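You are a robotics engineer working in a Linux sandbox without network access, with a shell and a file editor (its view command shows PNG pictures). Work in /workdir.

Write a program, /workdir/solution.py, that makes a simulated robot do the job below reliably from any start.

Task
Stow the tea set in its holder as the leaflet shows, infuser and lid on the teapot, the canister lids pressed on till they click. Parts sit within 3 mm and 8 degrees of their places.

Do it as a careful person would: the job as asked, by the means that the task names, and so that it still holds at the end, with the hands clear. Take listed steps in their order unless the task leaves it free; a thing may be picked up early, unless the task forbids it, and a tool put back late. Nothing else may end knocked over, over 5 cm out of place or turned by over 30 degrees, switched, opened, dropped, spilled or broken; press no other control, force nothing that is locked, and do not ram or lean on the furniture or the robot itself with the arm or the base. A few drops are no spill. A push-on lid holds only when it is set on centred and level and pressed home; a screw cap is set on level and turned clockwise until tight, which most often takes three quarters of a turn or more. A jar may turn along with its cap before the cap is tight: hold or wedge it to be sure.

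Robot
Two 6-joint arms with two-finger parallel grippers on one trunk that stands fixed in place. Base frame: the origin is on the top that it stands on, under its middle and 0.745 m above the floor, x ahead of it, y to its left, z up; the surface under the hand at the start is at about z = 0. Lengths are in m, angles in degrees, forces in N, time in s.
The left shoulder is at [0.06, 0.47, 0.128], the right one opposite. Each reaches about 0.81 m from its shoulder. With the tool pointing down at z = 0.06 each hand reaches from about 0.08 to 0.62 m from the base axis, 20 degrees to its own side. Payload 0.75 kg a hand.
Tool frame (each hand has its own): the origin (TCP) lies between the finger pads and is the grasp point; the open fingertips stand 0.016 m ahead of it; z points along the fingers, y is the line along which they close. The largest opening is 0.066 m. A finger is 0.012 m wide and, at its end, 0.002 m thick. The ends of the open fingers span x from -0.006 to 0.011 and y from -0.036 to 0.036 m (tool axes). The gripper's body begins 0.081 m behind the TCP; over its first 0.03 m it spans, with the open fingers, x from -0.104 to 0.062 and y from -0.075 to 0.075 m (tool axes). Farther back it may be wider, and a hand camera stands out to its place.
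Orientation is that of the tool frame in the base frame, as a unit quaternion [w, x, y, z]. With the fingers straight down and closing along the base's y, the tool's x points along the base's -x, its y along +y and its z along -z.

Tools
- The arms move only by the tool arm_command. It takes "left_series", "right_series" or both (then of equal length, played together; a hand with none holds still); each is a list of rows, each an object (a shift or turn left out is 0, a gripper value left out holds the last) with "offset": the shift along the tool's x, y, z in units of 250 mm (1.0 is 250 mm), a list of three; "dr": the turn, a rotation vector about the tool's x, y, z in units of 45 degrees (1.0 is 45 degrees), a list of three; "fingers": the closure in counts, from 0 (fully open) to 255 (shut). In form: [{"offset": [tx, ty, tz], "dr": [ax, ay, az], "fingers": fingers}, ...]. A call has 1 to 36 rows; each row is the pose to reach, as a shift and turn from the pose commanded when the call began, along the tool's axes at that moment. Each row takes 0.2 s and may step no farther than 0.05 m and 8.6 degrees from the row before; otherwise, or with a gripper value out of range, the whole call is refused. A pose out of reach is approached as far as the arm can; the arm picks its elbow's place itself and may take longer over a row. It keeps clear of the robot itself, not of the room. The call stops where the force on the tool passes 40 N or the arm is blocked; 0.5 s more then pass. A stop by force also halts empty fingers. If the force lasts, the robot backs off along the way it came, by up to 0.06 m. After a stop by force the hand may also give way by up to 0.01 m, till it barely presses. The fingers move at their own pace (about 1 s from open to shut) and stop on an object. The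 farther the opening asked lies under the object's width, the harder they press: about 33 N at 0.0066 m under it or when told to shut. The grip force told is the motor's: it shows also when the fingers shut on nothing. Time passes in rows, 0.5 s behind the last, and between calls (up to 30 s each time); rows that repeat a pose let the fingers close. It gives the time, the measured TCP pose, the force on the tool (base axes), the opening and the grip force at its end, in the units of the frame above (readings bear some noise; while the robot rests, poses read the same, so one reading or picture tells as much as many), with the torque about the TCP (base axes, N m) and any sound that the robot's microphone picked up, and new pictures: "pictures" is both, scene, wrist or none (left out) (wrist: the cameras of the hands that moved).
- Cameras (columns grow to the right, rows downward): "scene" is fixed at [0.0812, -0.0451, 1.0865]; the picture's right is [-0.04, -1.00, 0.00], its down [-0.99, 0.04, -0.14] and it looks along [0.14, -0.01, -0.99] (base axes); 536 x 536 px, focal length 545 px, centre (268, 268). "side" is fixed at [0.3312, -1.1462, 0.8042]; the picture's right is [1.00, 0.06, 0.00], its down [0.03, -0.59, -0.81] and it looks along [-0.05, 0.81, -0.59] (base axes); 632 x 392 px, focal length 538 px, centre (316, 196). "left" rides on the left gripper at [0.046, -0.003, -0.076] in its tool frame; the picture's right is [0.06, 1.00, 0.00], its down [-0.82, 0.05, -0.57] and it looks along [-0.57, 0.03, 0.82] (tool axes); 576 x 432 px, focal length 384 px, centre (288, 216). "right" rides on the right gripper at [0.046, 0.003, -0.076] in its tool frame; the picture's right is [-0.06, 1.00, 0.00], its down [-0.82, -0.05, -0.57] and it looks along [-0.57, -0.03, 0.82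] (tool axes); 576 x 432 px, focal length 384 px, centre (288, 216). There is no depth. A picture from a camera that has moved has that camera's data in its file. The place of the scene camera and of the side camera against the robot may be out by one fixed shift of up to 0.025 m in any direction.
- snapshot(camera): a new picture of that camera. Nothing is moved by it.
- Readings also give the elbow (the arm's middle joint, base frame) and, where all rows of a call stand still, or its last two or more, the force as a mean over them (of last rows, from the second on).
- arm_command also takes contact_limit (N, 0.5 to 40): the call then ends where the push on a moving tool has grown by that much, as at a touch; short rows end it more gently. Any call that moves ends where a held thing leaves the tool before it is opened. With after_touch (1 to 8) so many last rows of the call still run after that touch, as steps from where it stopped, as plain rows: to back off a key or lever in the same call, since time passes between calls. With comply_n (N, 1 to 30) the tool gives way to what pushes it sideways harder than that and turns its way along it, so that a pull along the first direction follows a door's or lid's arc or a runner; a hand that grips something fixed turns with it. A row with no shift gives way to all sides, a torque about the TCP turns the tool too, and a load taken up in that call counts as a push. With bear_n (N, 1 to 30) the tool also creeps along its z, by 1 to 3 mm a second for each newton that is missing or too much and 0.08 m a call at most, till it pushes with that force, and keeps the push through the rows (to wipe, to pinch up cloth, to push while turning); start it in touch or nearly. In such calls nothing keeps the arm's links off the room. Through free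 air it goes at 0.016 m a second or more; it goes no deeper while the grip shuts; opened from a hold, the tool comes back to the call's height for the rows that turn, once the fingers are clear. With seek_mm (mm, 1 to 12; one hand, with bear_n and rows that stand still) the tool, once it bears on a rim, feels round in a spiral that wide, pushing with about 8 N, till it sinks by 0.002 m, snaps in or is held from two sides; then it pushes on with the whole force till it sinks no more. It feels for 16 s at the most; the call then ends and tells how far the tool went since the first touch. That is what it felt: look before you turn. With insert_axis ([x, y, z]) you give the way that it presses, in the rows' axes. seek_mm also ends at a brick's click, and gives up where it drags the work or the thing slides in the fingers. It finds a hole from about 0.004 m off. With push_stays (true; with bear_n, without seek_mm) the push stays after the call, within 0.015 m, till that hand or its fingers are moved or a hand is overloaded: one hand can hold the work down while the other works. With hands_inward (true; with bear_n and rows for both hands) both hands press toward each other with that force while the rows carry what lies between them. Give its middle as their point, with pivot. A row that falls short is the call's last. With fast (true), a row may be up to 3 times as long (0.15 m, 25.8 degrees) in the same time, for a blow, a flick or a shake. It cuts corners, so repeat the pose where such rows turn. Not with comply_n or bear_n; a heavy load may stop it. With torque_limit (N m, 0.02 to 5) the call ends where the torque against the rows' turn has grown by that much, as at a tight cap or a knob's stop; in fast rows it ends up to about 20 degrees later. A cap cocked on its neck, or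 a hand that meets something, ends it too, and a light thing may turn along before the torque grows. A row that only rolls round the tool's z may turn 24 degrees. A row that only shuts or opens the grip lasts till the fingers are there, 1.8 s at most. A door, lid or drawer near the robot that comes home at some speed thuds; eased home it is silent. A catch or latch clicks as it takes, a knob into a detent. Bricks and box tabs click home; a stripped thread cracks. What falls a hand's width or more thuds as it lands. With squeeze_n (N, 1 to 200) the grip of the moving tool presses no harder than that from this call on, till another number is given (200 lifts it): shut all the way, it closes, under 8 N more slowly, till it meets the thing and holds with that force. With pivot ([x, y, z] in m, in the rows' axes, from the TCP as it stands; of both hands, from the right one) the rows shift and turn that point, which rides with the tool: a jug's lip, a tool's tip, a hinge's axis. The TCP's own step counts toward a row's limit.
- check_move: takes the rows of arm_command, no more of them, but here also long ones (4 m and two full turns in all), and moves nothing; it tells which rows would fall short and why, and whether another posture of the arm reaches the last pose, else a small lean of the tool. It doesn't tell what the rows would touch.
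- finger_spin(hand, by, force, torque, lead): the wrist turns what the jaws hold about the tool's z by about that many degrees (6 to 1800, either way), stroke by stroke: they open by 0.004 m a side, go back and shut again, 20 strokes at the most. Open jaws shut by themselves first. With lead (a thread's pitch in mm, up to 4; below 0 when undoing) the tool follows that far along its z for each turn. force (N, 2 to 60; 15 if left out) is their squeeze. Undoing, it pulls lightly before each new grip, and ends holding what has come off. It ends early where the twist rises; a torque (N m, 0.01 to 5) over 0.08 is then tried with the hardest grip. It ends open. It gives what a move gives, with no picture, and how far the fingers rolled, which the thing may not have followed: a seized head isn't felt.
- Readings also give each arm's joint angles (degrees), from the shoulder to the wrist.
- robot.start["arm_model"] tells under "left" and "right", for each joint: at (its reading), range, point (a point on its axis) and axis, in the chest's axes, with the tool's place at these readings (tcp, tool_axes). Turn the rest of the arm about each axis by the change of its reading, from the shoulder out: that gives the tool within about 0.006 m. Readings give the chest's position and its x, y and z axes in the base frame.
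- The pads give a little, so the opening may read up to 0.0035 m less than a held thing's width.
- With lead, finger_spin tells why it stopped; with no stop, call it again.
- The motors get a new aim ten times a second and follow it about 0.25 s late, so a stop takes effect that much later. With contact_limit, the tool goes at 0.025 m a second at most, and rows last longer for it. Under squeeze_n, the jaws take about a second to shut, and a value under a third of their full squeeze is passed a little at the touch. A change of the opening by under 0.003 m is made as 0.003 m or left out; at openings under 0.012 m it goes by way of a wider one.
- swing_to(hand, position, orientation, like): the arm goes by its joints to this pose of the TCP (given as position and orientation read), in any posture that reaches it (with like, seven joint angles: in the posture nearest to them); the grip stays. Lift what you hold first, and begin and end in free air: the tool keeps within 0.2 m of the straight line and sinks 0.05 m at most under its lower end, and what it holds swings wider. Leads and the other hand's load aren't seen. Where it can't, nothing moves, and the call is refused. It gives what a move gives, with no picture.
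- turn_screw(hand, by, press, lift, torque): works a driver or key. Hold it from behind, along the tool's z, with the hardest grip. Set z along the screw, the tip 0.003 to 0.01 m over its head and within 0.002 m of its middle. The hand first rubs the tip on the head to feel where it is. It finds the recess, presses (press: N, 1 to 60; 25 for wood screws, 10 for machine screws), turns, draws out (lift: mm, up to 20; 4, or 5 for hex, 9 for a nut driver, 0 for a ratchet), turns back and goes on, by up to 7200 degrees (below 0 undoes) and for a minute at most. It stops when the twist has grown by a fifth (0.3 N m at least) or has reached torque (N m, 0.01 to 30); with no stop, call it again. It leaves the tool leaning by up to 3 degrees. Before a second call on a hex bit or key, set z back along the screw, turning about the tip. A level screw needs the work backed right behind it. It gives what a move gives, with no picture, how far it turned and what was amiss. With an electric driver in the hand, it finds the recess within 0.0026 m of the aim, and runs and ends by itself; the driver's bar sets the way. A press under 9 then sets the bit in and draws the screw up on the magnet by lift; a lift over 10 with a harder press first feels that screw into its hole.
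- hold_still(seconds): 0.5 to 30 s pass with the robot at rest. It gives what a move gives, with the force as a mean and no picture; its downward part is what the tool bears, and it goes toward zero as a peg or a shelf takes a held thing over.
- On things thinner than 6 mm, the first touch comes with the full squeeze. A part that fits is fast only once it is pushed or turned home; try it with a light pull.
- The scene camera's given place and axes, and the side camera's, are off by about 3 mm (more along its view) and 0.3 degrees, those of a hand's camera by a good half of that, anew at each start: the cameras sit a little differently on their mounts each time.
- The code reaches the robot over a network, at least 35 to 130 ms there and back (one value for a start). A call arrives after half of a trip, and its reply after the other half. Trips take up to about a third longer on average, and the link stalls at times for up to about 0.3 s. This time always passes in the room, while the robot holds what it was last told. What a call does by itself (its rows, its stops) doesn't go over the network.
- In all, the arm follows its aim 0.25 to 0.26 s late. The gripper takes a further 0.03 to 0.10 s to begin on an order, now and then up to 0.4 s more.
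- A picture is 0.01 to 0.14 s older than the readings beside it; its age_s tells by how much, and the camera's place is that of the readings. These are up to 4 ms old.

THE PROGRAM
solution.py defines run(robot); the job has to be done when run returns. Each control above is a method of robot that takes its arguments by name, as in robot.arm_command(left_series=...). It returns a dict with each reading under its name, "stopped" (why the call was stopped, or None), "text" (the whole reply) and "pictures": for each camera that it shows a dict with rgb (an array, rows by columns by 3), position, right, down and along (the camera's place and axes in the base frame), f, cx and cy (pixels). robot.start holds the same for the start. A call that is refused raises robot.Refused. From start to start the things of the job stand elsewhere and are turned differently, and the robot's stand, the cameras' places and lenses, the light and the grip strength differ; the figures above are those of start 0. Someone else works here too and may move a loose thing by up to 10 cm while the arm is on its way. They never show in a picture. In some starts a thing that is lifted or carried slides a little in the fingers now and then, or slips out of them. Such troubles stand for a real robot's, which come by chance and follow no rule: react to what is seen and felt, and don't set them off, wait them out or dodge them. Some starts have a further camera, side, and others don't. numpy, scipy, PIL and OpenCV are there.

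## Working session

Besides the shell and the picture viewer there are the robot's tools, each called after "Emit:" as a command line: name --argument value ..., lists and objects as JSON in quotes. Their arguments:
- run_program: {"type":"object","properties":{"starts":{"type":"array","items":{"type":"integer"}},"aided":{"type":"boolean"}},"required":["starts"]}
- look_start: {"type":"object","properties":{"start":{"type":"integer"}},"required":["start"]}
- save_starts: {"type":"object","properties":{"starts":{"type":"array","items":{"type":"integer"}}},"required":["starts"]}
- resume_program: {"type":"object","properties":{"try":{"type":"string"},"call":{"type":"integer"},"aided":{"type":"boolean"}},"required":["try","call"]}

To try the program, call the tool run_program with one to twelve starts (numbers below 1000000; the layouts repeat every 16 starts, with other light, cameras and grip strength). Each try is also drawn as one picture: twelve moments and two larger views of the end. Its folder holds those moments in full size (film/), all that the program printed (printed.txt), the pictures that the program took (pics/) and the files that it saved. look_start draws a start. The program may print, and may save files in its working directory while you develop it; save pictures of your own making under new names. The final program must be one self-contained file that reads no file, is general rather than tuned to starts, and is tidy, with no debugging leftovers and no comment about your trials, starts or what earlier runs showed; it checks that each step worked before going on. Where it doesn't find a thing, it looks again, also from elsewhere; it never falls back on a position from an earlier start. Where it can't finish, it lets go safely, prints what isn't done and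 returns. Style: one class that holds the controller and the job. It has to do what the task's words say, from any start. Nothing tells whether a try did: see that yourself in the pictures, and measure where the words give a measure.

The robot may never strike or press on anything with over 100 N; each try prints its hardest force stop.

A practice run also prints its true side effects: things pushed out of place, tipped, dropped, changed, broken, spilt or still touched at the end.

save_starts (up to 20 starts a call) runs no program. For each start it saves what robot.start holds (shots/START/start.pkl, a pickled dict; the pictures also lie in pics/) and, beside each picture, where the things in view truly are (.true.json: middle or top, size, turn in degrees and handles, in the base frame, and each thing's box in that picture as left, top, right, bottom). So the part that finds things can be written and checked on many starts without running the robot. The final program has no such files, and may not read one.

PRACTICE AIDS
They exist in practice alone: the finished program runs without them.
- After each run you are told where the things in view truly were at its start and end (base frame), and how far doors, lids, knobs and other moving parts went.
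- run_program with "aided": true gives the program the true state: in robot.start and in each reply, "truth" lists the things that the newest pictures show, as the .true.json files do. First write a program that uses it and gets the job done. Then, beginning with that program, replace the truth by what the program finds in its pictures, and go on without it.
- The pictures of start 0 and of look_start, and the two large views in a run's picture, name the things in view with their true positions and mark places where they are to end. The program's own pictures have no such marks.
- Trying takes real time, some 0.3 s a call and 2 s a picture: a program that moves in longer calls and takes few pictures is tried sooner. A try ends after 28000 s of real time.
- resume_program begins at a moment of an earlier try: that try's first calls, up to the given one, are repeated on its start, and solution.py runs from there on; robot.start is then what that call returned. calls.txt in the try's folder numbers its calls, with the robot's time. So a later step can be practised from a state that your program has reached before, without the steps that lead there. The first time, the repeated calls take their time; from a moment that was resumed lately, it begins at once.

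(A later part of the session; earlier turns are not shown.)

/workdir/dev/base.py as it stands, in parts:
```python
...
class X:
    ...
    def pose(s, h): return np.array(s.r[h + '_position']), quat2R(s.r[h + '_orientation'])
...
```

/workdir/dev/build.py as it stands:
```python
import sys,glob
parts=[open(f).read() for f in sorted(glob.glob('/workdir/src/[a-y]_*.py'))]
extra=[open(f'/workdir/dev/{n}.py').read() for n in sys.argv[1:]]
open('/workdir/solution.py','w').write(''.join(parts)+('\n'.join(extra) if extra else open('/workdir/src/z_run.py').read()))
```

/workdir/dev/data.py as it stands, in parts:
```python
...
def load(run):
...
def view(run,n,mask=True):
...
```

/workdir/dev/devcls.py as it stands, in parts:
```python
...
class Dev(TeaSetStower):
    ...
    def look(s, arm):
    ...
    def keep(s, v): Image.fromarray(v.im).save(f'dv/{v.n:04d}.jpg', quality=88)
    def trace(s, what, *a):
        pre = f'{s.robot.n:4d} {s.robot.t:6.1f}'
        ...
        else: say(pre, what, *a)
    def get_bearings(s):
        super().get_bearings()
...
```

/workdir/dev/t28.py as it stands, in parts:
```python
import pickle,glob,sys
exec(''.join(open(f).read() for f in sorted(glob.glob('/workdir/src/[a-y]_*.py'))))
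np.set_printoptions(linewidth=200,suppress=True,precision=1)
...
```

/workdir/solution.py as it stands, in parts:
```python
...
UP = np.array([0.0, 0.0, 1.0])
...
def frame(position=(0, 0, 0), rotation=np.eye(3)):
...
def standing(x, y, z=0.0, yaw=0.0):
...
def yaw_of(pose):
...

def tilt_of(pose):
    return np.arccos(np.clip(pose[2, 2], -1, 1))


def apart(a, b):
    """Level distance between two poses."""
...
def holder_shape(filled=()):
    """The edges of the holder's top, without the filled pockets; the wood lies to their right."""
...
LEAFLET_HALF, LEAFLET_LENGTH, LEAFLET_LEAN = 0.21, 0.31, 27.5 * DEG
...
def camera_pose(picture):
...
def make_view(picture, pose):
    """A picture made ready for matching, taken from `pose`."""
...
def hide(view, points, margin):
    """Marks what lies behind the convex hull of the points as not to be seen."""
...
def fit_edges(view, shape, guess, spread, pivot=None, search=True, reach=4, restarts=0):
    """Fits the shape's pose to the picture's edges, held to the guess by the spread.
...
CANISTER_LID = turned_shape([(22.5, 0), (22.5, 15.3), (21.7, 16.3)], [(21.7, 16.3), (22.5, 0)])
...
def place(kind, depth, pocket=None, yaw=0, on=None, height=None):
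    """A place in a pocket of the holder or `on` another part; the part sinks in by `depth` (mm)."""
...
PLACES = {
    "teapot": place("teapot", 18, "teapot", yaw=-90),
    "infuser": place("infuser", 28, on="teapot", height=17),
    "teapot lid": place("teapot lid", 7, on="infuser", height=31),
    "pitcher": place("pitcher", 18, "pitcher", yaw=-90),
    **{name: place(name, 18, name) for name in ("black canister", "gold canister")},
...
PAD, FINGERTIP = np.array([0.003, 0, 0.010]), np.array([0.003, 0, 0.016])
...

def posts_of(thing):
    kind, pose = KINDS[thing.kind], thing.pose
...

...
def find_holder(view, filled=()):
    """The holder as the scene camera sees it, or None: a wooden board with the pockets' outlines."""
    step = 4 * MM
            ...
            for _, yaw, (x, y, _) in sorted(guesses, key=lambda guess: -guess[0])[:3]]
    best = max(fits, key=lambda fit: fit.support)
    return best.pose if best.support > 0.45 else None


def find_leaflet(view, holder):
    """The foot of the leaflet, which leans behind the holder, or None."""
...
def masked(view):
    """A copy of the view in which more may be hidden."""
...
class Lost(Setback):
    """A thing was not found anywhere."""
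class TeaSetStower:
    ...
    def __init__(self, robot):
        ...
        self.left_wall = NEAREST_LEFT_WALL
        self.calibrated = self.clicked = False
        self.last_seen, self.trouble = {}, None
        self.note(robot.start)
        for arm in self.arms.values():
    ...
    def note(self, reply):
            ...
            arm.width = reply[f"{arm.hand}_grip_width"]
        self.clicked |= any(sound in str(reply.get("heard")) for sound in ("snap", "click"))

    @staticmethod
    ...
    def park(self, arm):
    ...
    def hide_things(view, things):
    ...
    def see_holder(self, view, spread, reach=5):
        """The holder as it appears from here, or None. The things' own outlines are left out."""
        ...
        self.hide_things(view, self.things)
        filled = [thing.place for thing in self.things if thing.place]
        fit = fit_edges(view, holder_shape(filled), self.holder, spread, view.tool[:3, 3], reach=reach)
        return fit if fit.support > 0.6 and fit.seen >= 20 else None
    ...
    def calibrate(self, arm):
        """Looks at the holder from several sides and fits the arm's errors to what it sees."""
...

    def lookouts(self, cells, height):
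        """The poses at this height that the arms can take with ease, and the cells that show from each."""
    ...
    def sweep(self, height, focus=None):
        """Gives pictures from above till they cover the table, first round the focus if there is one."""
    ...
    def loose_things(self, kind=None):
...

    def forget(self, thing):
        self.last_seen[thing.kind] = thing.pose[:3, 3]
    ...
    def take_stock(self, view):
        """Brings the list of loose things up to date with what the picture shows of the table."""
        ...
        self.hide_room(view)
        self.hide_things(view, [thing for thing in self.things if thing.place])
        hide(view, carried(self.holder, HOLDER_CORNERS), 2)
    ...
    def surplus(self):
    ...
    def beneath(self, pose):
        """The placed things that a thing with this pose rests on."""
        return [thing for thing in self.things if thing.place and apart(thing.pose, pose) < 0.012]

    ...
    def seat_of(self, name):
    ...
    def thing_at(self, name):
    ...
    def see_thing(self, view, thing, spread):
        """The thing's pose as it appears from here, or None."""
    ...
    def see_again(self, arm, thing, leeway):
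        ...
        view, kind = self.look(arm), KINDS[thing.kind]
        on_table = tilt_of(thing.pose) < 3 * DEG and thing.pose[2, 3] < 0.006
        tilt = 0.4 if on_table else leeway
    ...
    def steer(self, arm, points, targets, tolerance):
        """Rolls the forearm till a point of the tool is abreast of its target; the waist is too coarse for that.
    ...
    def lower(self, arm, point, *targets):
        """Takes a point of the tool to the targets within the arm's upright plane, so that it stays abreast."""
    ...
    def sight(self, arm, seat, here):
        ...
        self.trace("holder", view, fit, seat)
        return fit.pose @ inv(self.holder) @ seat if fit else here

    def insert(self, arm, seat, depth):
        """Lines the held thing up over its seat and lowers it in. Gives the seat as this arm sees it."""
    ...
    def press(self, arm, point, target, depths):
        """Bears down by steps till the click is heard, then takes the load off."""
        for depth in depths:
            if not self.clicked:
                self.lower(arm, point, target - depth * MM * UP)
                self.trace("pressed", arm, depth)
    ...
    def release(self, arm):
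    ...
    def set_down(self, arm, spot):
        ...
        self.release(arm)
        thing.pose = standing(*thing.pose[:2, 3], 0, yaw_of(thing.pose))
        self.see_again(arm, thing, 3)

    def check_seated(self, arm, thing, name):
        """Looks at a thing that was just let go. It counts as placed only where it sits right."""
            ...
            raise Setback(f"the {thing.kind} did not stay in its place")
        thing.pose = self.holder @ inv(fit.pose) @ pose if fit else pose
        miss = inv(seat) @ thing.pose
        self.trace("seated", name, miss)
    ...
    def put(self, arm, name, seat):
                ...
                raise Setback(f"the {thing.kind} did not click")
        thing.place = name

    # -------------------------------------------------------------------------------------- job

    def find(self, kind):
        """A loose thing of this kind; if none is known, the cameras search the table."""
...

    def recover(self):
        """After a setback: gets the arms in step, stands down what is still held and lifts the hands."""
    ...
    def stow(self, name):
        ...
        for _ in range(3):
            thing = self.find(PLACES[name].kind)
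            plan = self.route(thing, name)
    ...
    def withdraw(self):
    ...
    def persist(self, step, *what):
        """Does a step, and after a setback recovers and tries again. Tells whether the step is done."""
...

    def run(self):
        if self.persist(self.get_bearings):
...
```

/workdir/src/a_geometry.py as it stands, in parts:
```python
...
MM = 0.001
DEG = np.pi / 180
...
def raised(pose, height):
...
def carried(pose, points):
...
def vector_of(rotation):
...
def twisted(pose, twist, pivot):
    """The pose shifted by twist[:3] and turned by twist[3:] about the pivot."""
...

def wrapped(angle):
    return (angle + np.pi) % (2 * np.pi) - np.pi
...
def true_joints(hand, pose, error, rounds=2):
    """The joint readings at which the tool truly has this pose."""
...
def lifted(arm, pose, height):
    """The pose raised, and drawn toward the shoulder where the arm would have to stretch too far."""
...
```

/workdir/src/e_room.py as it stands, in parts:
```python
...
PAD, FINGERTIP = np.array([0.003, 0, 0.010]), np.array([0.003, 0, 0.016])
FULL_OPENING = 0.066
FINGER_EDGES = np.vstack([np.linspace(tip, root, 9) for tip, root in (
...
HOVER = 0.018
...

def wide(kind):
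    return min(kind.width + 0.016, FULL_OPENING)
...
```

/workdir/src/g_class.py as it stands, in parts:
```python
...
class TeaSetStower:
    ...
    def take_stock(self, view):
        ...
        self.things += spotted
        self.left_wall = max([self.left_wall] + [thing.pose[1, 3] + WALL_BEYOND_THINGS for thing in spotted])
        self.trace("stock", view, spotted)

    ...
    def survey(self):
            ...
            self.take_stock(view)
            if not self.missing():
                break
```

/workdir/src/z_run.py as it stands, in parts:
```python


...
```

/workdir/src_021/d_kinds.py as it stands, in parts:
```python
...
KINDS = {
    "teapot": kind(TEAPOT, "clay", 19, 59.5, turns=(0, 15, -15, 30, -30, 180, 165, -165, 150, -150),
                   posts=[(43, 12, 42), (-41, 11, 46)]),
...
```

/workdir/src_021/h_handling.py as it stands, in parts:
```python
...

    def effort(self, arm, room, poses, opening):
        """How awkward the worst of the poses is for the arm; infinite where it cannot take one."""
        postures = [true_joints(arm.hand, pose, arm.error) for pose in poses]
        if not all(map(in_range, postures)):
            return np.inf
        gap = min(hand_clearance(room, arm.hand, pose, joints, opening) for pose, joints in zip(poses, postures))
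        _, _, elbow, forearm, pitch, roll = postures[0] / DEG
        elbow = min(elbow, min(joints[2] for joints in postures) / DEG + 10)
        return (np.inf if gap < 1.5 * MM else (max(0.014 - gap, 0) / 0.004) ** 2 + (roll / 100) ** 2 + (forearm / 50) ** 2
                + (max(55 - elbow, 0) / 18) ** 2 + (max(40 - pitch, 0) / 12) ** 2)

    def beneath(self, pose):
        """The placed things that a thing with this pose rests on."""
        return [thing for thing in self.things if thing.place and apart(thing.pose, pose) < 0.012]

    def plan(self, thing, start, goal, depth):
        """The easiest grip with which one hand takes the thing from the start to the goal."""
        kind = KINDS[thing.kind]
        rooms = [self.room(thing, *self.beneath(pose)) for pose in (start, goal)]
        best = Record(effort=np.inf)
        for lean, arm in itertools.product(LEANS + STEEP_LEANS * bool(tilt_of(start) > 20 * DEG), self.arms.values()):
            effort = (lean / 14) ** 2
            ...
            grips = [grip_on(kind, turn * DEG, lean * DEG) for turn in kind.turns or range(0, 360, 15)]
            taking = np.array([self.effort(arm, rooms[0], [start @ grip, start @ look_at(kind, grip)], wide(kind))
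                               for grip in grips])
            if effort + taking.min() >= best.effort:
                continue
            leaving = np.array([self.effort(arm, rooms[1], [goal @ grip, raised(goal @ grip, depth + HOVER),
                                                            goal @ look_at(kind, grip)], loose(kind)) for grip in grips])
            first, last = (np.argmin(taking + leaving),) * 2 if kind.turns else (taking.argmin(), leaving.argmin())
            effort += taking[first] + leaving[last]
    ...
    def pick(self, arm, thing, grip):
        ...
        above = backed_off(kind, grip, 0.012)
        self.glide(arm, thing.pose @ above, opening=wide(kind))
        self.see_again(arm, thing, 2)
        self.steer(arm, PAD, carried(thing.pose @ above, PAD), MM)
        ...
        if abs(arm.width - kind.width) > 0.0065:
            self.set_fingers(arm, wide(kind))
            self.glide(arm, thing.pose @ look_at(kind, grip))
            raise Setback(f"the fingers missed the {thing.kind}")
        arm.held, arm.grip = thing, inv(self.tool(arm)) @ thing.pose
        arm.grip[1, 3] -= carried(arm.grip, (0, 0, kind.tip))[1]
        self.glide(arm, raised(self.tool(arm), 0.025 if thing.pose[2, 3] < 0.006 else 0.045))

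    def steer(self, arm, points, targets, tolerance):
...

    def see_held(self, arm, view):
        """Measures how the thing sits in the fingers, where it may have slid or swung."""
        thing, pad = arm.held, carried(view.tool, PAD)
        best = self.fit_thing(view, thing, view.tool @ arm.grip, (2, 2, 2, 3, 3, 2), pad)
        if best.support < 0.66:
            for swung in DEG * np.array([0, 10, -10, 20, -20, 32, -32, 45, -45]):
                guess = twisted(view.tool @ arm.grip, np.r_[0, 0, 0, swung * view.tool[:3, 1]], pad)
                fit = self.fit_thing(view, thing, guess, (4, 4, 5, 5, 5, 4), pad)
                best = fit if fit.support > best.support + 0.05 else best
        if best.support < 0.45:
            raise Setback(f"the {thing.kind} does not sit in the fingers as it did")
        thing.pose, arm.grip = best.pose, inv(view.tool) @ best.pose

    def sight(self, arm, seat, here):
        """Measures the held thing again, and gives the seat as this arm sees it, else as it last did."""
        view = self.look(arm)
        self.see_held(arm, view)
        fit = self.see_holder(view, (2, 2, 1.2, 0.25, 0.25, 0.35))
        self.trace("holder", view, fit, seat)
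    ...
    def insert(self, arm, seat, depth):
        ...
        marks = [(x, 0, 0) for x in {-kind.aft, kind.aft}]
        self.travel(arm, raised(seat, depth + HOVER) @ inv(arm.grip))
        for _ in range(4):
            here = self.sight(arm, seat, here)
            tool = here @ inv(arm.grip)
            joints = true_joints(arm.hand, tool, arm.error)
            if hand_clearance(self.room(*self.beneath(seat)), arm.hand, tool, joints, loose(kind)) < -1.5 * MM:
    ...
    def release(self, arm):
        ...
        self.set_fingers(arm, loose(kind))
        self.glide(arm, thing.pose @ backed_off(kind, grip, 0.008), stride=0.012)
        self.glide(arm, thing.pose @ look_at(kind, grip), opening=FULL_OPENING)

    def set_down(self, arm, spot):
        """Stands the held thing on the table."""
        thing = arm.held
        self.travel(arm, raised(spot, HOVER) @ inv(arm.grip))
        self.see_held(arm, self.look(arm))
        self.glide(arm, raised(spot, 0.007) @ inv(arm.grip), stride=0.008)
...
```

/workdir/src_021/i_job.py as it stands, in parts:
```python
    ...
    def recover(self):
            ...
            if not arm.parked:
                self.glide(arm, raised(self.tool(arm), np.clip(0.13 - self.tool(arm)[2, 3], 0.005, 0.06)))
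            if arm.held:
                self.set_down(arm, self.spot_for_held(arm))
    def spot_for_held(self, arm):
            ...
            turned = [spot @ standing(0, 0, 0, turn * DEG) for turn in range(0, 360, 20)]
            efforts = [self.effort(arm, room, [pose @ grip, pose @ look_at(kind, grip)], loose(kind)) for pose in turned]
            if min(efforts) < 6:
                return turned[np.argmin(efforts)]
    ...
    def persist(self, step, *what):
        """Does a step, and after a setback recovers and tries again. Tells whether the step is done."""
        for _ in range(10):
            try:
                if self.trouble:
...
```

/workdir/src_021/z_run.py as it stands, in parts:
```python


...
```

```bash
cd /workdir; cat > dev/ed.py <<'E'
def sub(f,a,b,n=1):
    s=open('/workdir/src/'+f).read(); assert s.count(a)>=1,(f,a); assert n is None or s.count(a)==n,(f,a,s.count(a)); open('/workdir/src/'+f,'w').write(s.replace(a,b))
def cut(f,a,b,new):
    "replace from the start of a up to (not including) the start of b"
    s=open('/workdir/src/'+f).read(); i=s.index(a); j=s.index(b,i) if b else len(s); open('/workdir/src/'+f,'w').write(s[:i]+new+s[j:])
G,S,X,K,R,F,C,H,J='a_geometry.py b_shapes.py c_edges.py d_kinds.py e_room.py f_finding.py g_class.py h_handling.py i_job.py'.split()
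E
cd dev; python - <<'E'
from ed import *
sub(C,'''        self.left_wall = max([self.left_wall] + [thing.pose[1, 3] + WALL_BEYOND_THINGS for thing in spotted])
''','''        self.left_wall = max([self.left_wall] + [thing.pose[1, 3] + HAND_HALF_WIDTH + 0.01 for thing in spotted])
''')
sub(C,'''            if not self.missing():
                break
''','''            if not self.missing():
                break
        self.left_wall = max([self.left_wall] + [thing.pose[1, 3] + WALL_BEYOND_THINGS for thing in self.things])
''')
sub(R,'FULL_OPENING = 0.066','FULL_OPENING, HAND_HALF_WIDTH = 0.066, 0.075')
sub(K,'"clay", 19, 59.5','"clay", 20, 59.5')
cut(H,'    def effort(','    def beneath(','''    def effort(self, arm, room, poses, opening):
        """How awkward the worst of the poses is for the arm; infinite where it cannot take one.

        The work is done at the first pose, which should differ from those tried before. The last one is to
        look from, with the fingers wide open.
        """
        postures = [true_joints(arm.hand, pose, arm.error) for pose in poses]
        if not all(map(in_range, postures)):
            return np.inf
        openings = [opening] * (len(poses) - 1) + [FULL_OPENING]
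        gap = min(hand_clearance(room, arm.hand, *each) for each in zip(poses, postures, openings))
        if gap < 1.5 * MM:
            return np.inf
        _, _, elbow, forearm, pitch, roll = postures[0] / DEG
        elbow = min(elbow, min(joints[2] for joints in postures) / DEG + 10)
        strain = np.array([max(0.014 - gap, 0) / 0.004, roll / 100, forearm / 50,
                           max(55 - elbow, 0) / 18, max(40 - pitch, 0) / 12])
        return strain @ strain + sum(4 * np.exp(-unlike(poses[0], pose) ** 2) for other, pose in self.tried if other is arm)

''')
sub(G,'''def wrapped(''','''def unlike(a, b, shift=0.03, turn=20 * DEG):
    """How far two poses differ, in units of so much shift and turn."""
    return np.hypot(norm(a[:3, 3] - b[:3, 3]) / shift, norm(vector_of(a[:3, :3].T @ b[:3, :3])) / turn)


def wrapped(''')
sub(H,'''            taking = np.array([self.effort(arm, rooms[0], [start @ grip, start @ look_at(kind, grip)], wide(kind))
                               for grip in grips])
''','''            taking = np.array([self.effort(arm, rooms[0], stations(kind, start, grip, 0.03), wide(kind)) for grip in grips])
''')
sub(H,'''            leaving = np.array([self.effort(arm, rooms[1], [goal @ grip, raised(goal @ grip, depth + HOVER),
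                                                            goal @ look_at(kind, grip)], loose(kind)) for grip in grips])
''','''            leaving = np.array([self.effort(arm, rooms[1], stations(kind, goal, grip, depth + HOVER), loose(kind))
                                for grip in grips])
''')
sub(R,'''def wide(kind''','''def stations(kind, pose, grip, height):
    """The tool's poses in taking or leaving a thing: at the grip, so far above it, and looking on."""
    return [pose @ grip, raised(pose @ grip, height), pose @ look_at(kind, grip)]


def wide(kind''')
sub(J,'''            efforts = [self.effort(arm, room, [pose @ grip, pose @ look_at(kind, grip)], loose(kind)) for pose in turned]
            if min(efforts) < 6:''','''            efforts = [self.effort(arm, room, stations(kind, pose, grip, HOVER), loose(kind)) for pose in turned]
            if min(efforts) < 4 + self.attempt:''')
sub(H,'''        kind = KINDS[thing.kind]
        self.travel(arm, thing.pose @ look_at(kind, grip), FULL_OPENING)
''','''        kind = KINDS[thing.kind]
        self.tried.append((arm, thing.pose @ grip))
        self.travel(arm, thing.pose @ look_at(kind, grip), FULL_OPENING)
''')
sub(H,'''        self.glide(arm, thing.pose @ above, opening=wide(kind))
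''','''        self.set_fingers(arm, wide(kind))
        self.glide(arm, thing.pose @ above)
''')
sub(H,'''        self.glide(arm, raised(self.tool(arm), 0.025 if thing.pose[2, 3] < 0.006 else 0.045))
''','''        self.glide(arm, raised(self.tool(arm), 0.025))
''')
cut(H,'    def see_held(','    def sight(','''    def see_held(self, arm, view):
        """Measures how the thing sits in the fingers, where it may have slid or swung. Tells whether it could."""
        thing, pad = arm.held, carried(view.tool, PAD)
        best = self.fit_thing(view, thing, view.tool @ arm.grip, (2, 2, 2, 3, 3, 2), pad)
        if best.support < 0.66:
            swings = [np.r_[0, 0, 0, angle * DEG * view.tool[:3, 1]] for angle in (0, 10, -10, 20, -20, 32, -32, 45, -45)]
            fits = [self.fit_thing(view, thing, twisted(view.tool @ arm.grip, twist, pad), (4, 4, 5, 5, 5, 4), pad)
                    for twist in swings]
            best = max([best] + [fit for fit in fits if fit.support > best.support + 0.12], key=lambda fit: fit.support)
        if best.support > 0.45:
            thing.pose, arm.grip = best.pose, inv(view.tool) @ best.pose
        return best.support > 0.45

''')
sub(H,'''        self.see_held(arm, view)
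        fit = self.see_holder''','''        if not self.see_held(arm, view):
            raise Setback(f"the {arm.held.kind} does not sit in the fingers as it did")
        fit = self.see_holder''')
sub(H,'''        self.travel(arm, raised(seat, depth + HOVER) @ inv(arm.grip))
''','''        self.tried.append((arm, seat @ inv(arm.grip)))
        self.travel(arm, raised(seat, depth + HOVER) @ inv(arm.grip))
''')
sub(H,'''            tool = here @ inv(arm.grip)
''','''            tool = raised(here, 0.003) @ inv(arm.grip)
''')
sub(H,'''        self.glide(arm, thing.pose @ backed_off(kind, grip, 0.008), stride=0.012)
        self.glide(arm, thing.pose @ look_at(kind, grip), opening=FULL_OPENING)
''','''        self.glide(arm, thing.pose @ backed_off(kind, grip, 0.008), stride=0.012)
        self.glide(arm, thing.pose @ look_at(kind, grip))
        self.set_fingers(arm, FULL_OPENING)
''')
sub(H,'''        self.travel(arm, raised(spot, HOVER) @ inv(arm.grip))
''','''        self.tried.append((arm, spot @ inv(arm.grip)))
        self.travel(arm, raised(spot, HOVER) @ inv(arm.grip))
''')
sub(J,'''                self.glide(arm, raised(self.tool(arm), np.clip(0.13 - self.tool(arm)[2, 3], 0.005, 0.06)))
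''','''                with suppress(NoWay):
                    self.glide(arm, lifted(arm, self.tool(arm), np.clip(0.13 - self.tool(arm)[2, 3], 0.005, 0.06)))
''')
sub(J,'''        for _ in range(10):
            try:''','''        self.tried = []
        for self.attempt in range(10):
            try:''')
E
grep -n "0.045\|0.025" /workdir/src/h_handling.py
```

```text
139:        self.glide(arm, raised(self.tool(arm), 0.025))
```

```bash
cd /workdir; python - <<'E'
import pickle,glob,numpy as np
for f in sorted(glob.glob('/workdir/runs/02*/log.pkl')):
    L=pickle.load(open(f,'rb')); H=[]; moves=[]; last=None
    for i,(name,kw,r) in enumerate(L):
        T=r.get('truth')
        if not T: continue
        h=[t for t in T if 'holder' in t['name']]
        if h: H.append(h[0]['centre']+[h[0]['yaw']])
        cur=[(t['name'],np.array(t['centre'])) for t in T]
        if last and len(cur)==len(last) and 'left_position' in r:
            for n,c in cur:
                d,c0=min(((np.linalg.norm(c-c1),tuple(c1)) for n1,c1 in last if n1==n),default=(0,0))
                if d>0.015 and min(np.linalg.norm(c-r[a+'_position']) for a in('left','right'))>0.05 and abs(c[2]-c0[2])<0.002:
                    moves.append((i,n,round(d*1e3),'tool dist %.0f'%(1e3*min(np.linalg.norm(np.array(c0)-r[a+'_position']) for a in('left','right')))))
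        last=cur
    print(f[14:26],np.ptp(H,axis=0),moves)
print(h)
E
```

```text
020_start0/l [0. 0. 0. 0.] [(247, 'aroma cup', 91, 'tool dist 89')]
020_start1/l [0. 0. 0. 0.] []
020_start2/l [0.    0.001 0.    0.   ] []
020_start3/l [0. 0. 0. 0.] [(168, 'black tea canister', 47, 'tool dist 90')]
020_start4/l [0.    0.001 0.    1.   ] []
020_start5/l [0. 0. 0. 0.] []
021_start10/ [0. 0. 0. 0.] []
021_start11/ [0. 0. 0. 0.] [(107, 'clay teapot', 73, 'tool dist 50')]
021_start12/ [0. 0. 0. 0.] []
021_start14/ [0. 0. 0. 0.] []
021_start6/l [0. 0. 0. 0.] [(278, 'aroma cup', 53, 'tool dist 53')]
021_start7/l [0. 0. 0. 0.] []
021_start8/l [0. 0. 0. 0.] []
021_start9/l [0. 0. 0. 0.] []
[{'name': 'tea set holder', 'centre': [0.325, 0.001, 0.015], 'size': [0.33, 0.236, 0.03], 'yaw': -87.0, 'tilt': 0, 'foot_top_z': [0.0, 0.03]}]
```

```bash
cd /workdir/dev; python - <<'E'
from ed import *
sub(H,'''        self.glide(arm, raised(self.tool(arm), 0.025))
''','''        self.glide(arm, raised(self.tool(arm), 0.025 if stands_on_table(thing) else 0.045))
''')
sub(R,'''def posts_of(''','''def stands_on_table(thing):
    return tilt_of(thing.pose) < 3 * DEG and thing.pose[2, 3] < 0.006


def middle_of(kind, pose):
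    return carried(pose, KINDS[kind].shape.height / 2 * UP)


def posts_of(''')
sub(H,'on_table = tilt_of(thing.pose) < 3 * DEG and thing.pose[2, 3] < 0.006','on_table = stands_on_table(thing)')
sub(H,'''        kind = KINDS[thing.kind]
        fit = fit_edges(view, kind.shape, guess, spread if''','''        """Fits a thing to the picture, leaving out what nearer things hide."""
        kind, view, eye = KINDS[thing.kind], masked(view), view.pose[:3, 3]
        distance = norm(middle_of(thing.kind, guess) - eye)
        self.hide_things(view, [other for other in self.things
                                if other is not thing and norm(middle_of(other.kind, other.pose) - eye) < distance])
        fit = fit_edges(view, kind.shape, guess, spread if''')
# the scene camera
sub(F,'''    best = max(fits, key=lambda fit: fit.support)
    return best.pose if best.support > 0.45 else None
''','''    return max(fits, key=lambda fit: fit.support)
''')
sub(F,'"""The holder as the scene camera sees it, or None: a wooden board with the pockets\' outlines."""','"""The best fit of the holder to the scene camera\'s picture: a wooden board with the pockets\' outlines."""')
cut(C,'    def get_bearings(','    def lookouts(','''    def look_from_above(self):
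        picture = self.robot.snapshot(camera="scene")["pictures"]["scene"]
        return make_view(picture, self.scene_error @ camera_pose(picture))

    def get_bearings(self):
        """Finds the holder and the leaflet from above, then calibrates both arms on the holder."""
        self.withdraw()
        view = self.look_from_above()
        fit = find_holder(view)
        if fit.support < 0.45:
            raise Setback("the scene camera does not show the holder")
        leaflet = find_leaflet(view, fit.pose)
        self.holder = laid_flat(fit.pose)
        if leaflet is not None:
            self.leaflet, self.leaflet_half = laid_flat(leaflet), LEAFLET_HALF
        for arm in self.arms.values():
            arm.sights = []
            self.calibrate(arm)
            self.park(arm)
        shift = np.mean([arm.error[12:14] for arm in self.arms.values()], 0)
        for arm in self.arms.values():
            arm.error[12:14] -= shift
        self.holder[:2, 3] -= shift
        self.leaflet[:2, 3] -= shift
        self.scene_error = frame((self.holder - fit.pose)[:3, 3])
        self.follow_holder()
        self.calibrated = True

    def follow_holder(self):
        """Looks from above whether the holder has been moved, and if so takes over its new place."""
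        view, filled = self.look_from_above(), [thing.place for thing in self.placed_things()]
        old = fit_edges(view, holder_shape(filled), self.holder, (1.5, 1.5, 1, 0.1, 0.1, 0.5))
        new = find_holder(view, filled)
        self.trace("above", old.support, new.support, unlike(new.pose, self.holder))
        if new.support > old.support + 0.15 and unlike(laid_flat(new.pose), self.holder, 0.005, 2 * DEG) > 1:
            for thing in self.placed_things():
                thing.pose = laid_flat(new.pose) @ inv(self.holder) @ thing.pose
            self.holder = laid_flat(new.pose)
            raise Setback("the holder has been moved")

''')
sub(C,'self.scene_error = frame((self.holder - fit.pose)[:3, 3])','self.scene_error = frame((self.holder - fit.pose)[:3, 3]) @ self.scene_error')
sub(G,'''def tilt_of(''','''def laid_flat(pose, height=0.0):
    return standing(*pose[:2, 3], height, yaw_of(pose))


def tilt_of(''')
sub(H,'thing.pose = standing(*thing.pose[:2, 3], 0, yaw_of(thing.pose))','thing.pose = laid_flat(thing.pose)')
sub(C,'''        self.calibrated = self.clicked = False
        self.last_seen, self.tried, self.trouble, self.attempt = {}, [], None, 0
''','''        self.scene_error, self.calibrated = np.eye(4), False
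        self.last_seen, self.doubts, self.clicked = {}, Counter(), set()
        self.filling, self.tried, self.trouble, self.attempt = None, [], None, 0
''')
sub(C,'''        self.clicked |= any(sound in str(reply.get("heard")) for sound in ("snap", "click"))
''','''        if any(sound in str(reply.get("heard")) for sound in ("snap", "click")):
            self.clicked.add(self.filling)
''')
sub(C,'''    def forget(''','''    def placed_things(self):
        return [thing for thing in self.things if thing.place]

    def forget(''')
sub(C,'''        filled = [thing.place for thing in self.things if thing.place]
        fit = fit_edges(view, holder_shape(filled), self.holder, spread, view.tool''','''        filled = [thing.place for thing in self.placed_things()]
        fit = fit_edges(view, holder_shape(filled), self.holder, spread, view.tool''')
sub(C,'self.hide_things(view, [thing for thing in self.things if thing.place])','self.hide_things(view, self.placed_things())')
sub(H,'return [thing for thing in self.things if thing.place and apart(thing.pose, pose) < 0.012]','return [thing for thing in self.placed_things() if apart(thing.pose, pose) < 0.012]')
sub(H,'''        return fit.pose @ inv(self.holder) @ seat if fit else here
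''','''        if fit is None:
            self.follow_holder()
        return fit.pose @ inv(self.holder) @ seat if fit else here
''')
sub(H,'            if not self.clicked:\n                self.lower(','            if self.filling not in self.clicked:\n                self.lower(')
cut(H,'    def check_seated(',None,'''    def is_seated(self, arm, thing, name):
        """Looks at a thing in its place and tells whether it sits right.

        One that has been put in anew and still looks a little off is judged more mildly, as is a lid that clicked.
        """
        view, seat = self.look(arm), self.seat_of(name)
        fit = self.see_holder(view, (2, 2, 1.2, 0.25, 0.25, 0.35))
        self.trace("holder", view, fit, seat)
        pose = self.see_thing(view, thing, (2, 2, 2.5, 2.5, 2.5, 3))
        if pose is None:
            self.follow_holder()
            self.forget(thing)
            return False
        thing.pose, thing.lookout = self.holder @ inv(fit.pose) @ pose if fit else pose, (arm, view.tool)
        miss = inv(seat) @ thing.pose
        self.trace("seated", name, miss)
        turn = abs(yaw_of(miss)) if KINDS[thing.kind].turns else 0
        fault = max(norm(miss[:2, 3]) / 0.0028, miss[2, 3] / 0.0024, tilt_of(miss) / (4 * DEG), turn / (5 * DEG))
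        if fault > (2 if name in self.clicked else 1 + 0.25 * self.doubts[name]):
            self.doubts[name] += 1
            return False
        thing.pose = laid_flat(thing.pose, seat[2, 3])
        return True

    def press_with_fingertips(self, arm, lid):
        """Presses on the middle of a lid with the shut fingers, and goes back to where it looked from."""
        back, top = self.tool(arm), carried(lid, CANISTER_LID.height * UP)
        self.set_fingers(arm, 0)
        self.glide(arm, frame(top + 0.008 * UP - carried(back, FINGERTIP)) @ back)
        self.steer(arm, FINGERTIP, top, MM)
        self.press(arm, FINGERTIP, top, (3, 6, 9, 12, 15))
        self.glide(arm, back)
        self.set_fingers(arm, FULL_OPENING)

    def put(self, arm, name, seat):
        """Puts the held thing in its place; a canister's lid is pressed on."""
        thing, self.filling = arm.held, name
        snaps = KINDS[thing.kind].shape is CANISTER_LID
        here = self.insert(arm, seat, PLACES[name].depth)
        if snaps:
            self.press(arm, arm.grip[:3, 3], here[:3, 3], (4, 6, 8))
        self.release(arm)
        seated = self.is_seated(arm, thing, name)
        if seated and snaps and name not in self.clicked:
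            self.press_with_fingertips(arm, here)
            seated = name in self.clicked and self.is_seated(arm, thing, name)
        if not seated:
            raise Setback(f"the {name} does not sit right")
        thing.place = name

    def review(self, thing):
        """Looks once more at a placed thing, which a later move may have touched."""
        arm, pose = thing.lookout
        self.travel(arm, thing.pose @ pose, FULL_OPENING)
        if not self.is_seated(arm, thing, thing.place):
            thing.place = None
''')
sub(H,'''        thing.pose, thing.lookout = self.holder @ inv(fit.pose) @ pose if fit else pose, (arm, view.tool)
''','''        thing.pose = self.holder @ inv(fit.pose) @ pose if fit else pose
''')
sub(H,'''        thing.place = name

    def review''','''        thing.place, thing.lookout = name, (arm, inv(self.holder) @ self.tool(arm))

    def review''')
sub(H,'self.travel(arm, thing.pose @ pose, FULL_OPENING)','self.travel(arm, self.holder @ pose, FULL_OPENING)')
cut(J,'    def find(','    def recover(','''    def find(self, name):
        """A loose thing for this place, first one that is not standing on the table. A missing one is searched for."""
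        kind = PLACES[name].kind
        for height in (0.2, 0.25, 0.16):
            if kind in self.missing():
                for thing in [thing for thing in self.loose_things() if thing.kind in self.surplus()]:
                    self.last_seen[kind] = thing.pose[:3, 3]
                    self.forget(thing)
            views = self.sweep(height, self.last_seen.get(kind))
            while kind in self.missing() and (view := next(views, None)):
                self.take_stock(view)
        if not self.loose_things(kind):
            raise Lost(f"the {kind} is nowhere to be seen")
        return min(self.loose_things(kind), key=lambda thing: (
            2 - thing.pose[1, 3] if stands_on_table(thing) else apart(thing.pose, self.seat_of(name))))

''')
sub(J,'thing = self.find(PLACES[name].kind)','thing = self.find(name)')
cut(J,'    def run(','    def trace(','''    def undone(self):
        return [name for name in PLACES if not self.thing_at(name)]

    def uppermost(self):
        """The placed things with nothing on them, sorted by the hand that put them there."""
        covered = [PLACES[thing.place].on for thing in self.placed_things()]
        return sorted((thing for thing in self.placed_things() if thing.place not in covered),
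                      key=lambda thing: thing.lookout[0].hand)

    def run(self):
        if self.persist(self.get_bearings):
            self.persist(self.survey)
            for _ in range(3):
                for name in self.undone():
                    if PLACES[name].on not in self.undone():
                        self.persist(self.stow, name)
                for thing in self.uppermost():
                    self.persist(self.review, thing)
                if not self.undone():
                    break
        self.persist(self.withdraw)
        print(f"Not done: {', '.join(self.undone())}." if self.undone() else "The tea set is stowed.")

''')
E
cd ..; sed -i 's/def check_seated/def is_seated/' dev/devcls.py; python dev/build.py devcls x_all; python -c "import ast;ast.parse(open('solution.py').read())"; python -m pyflakes solution.py 2>&1 | head
```

```text
python3.13: No module named pyflakes
```

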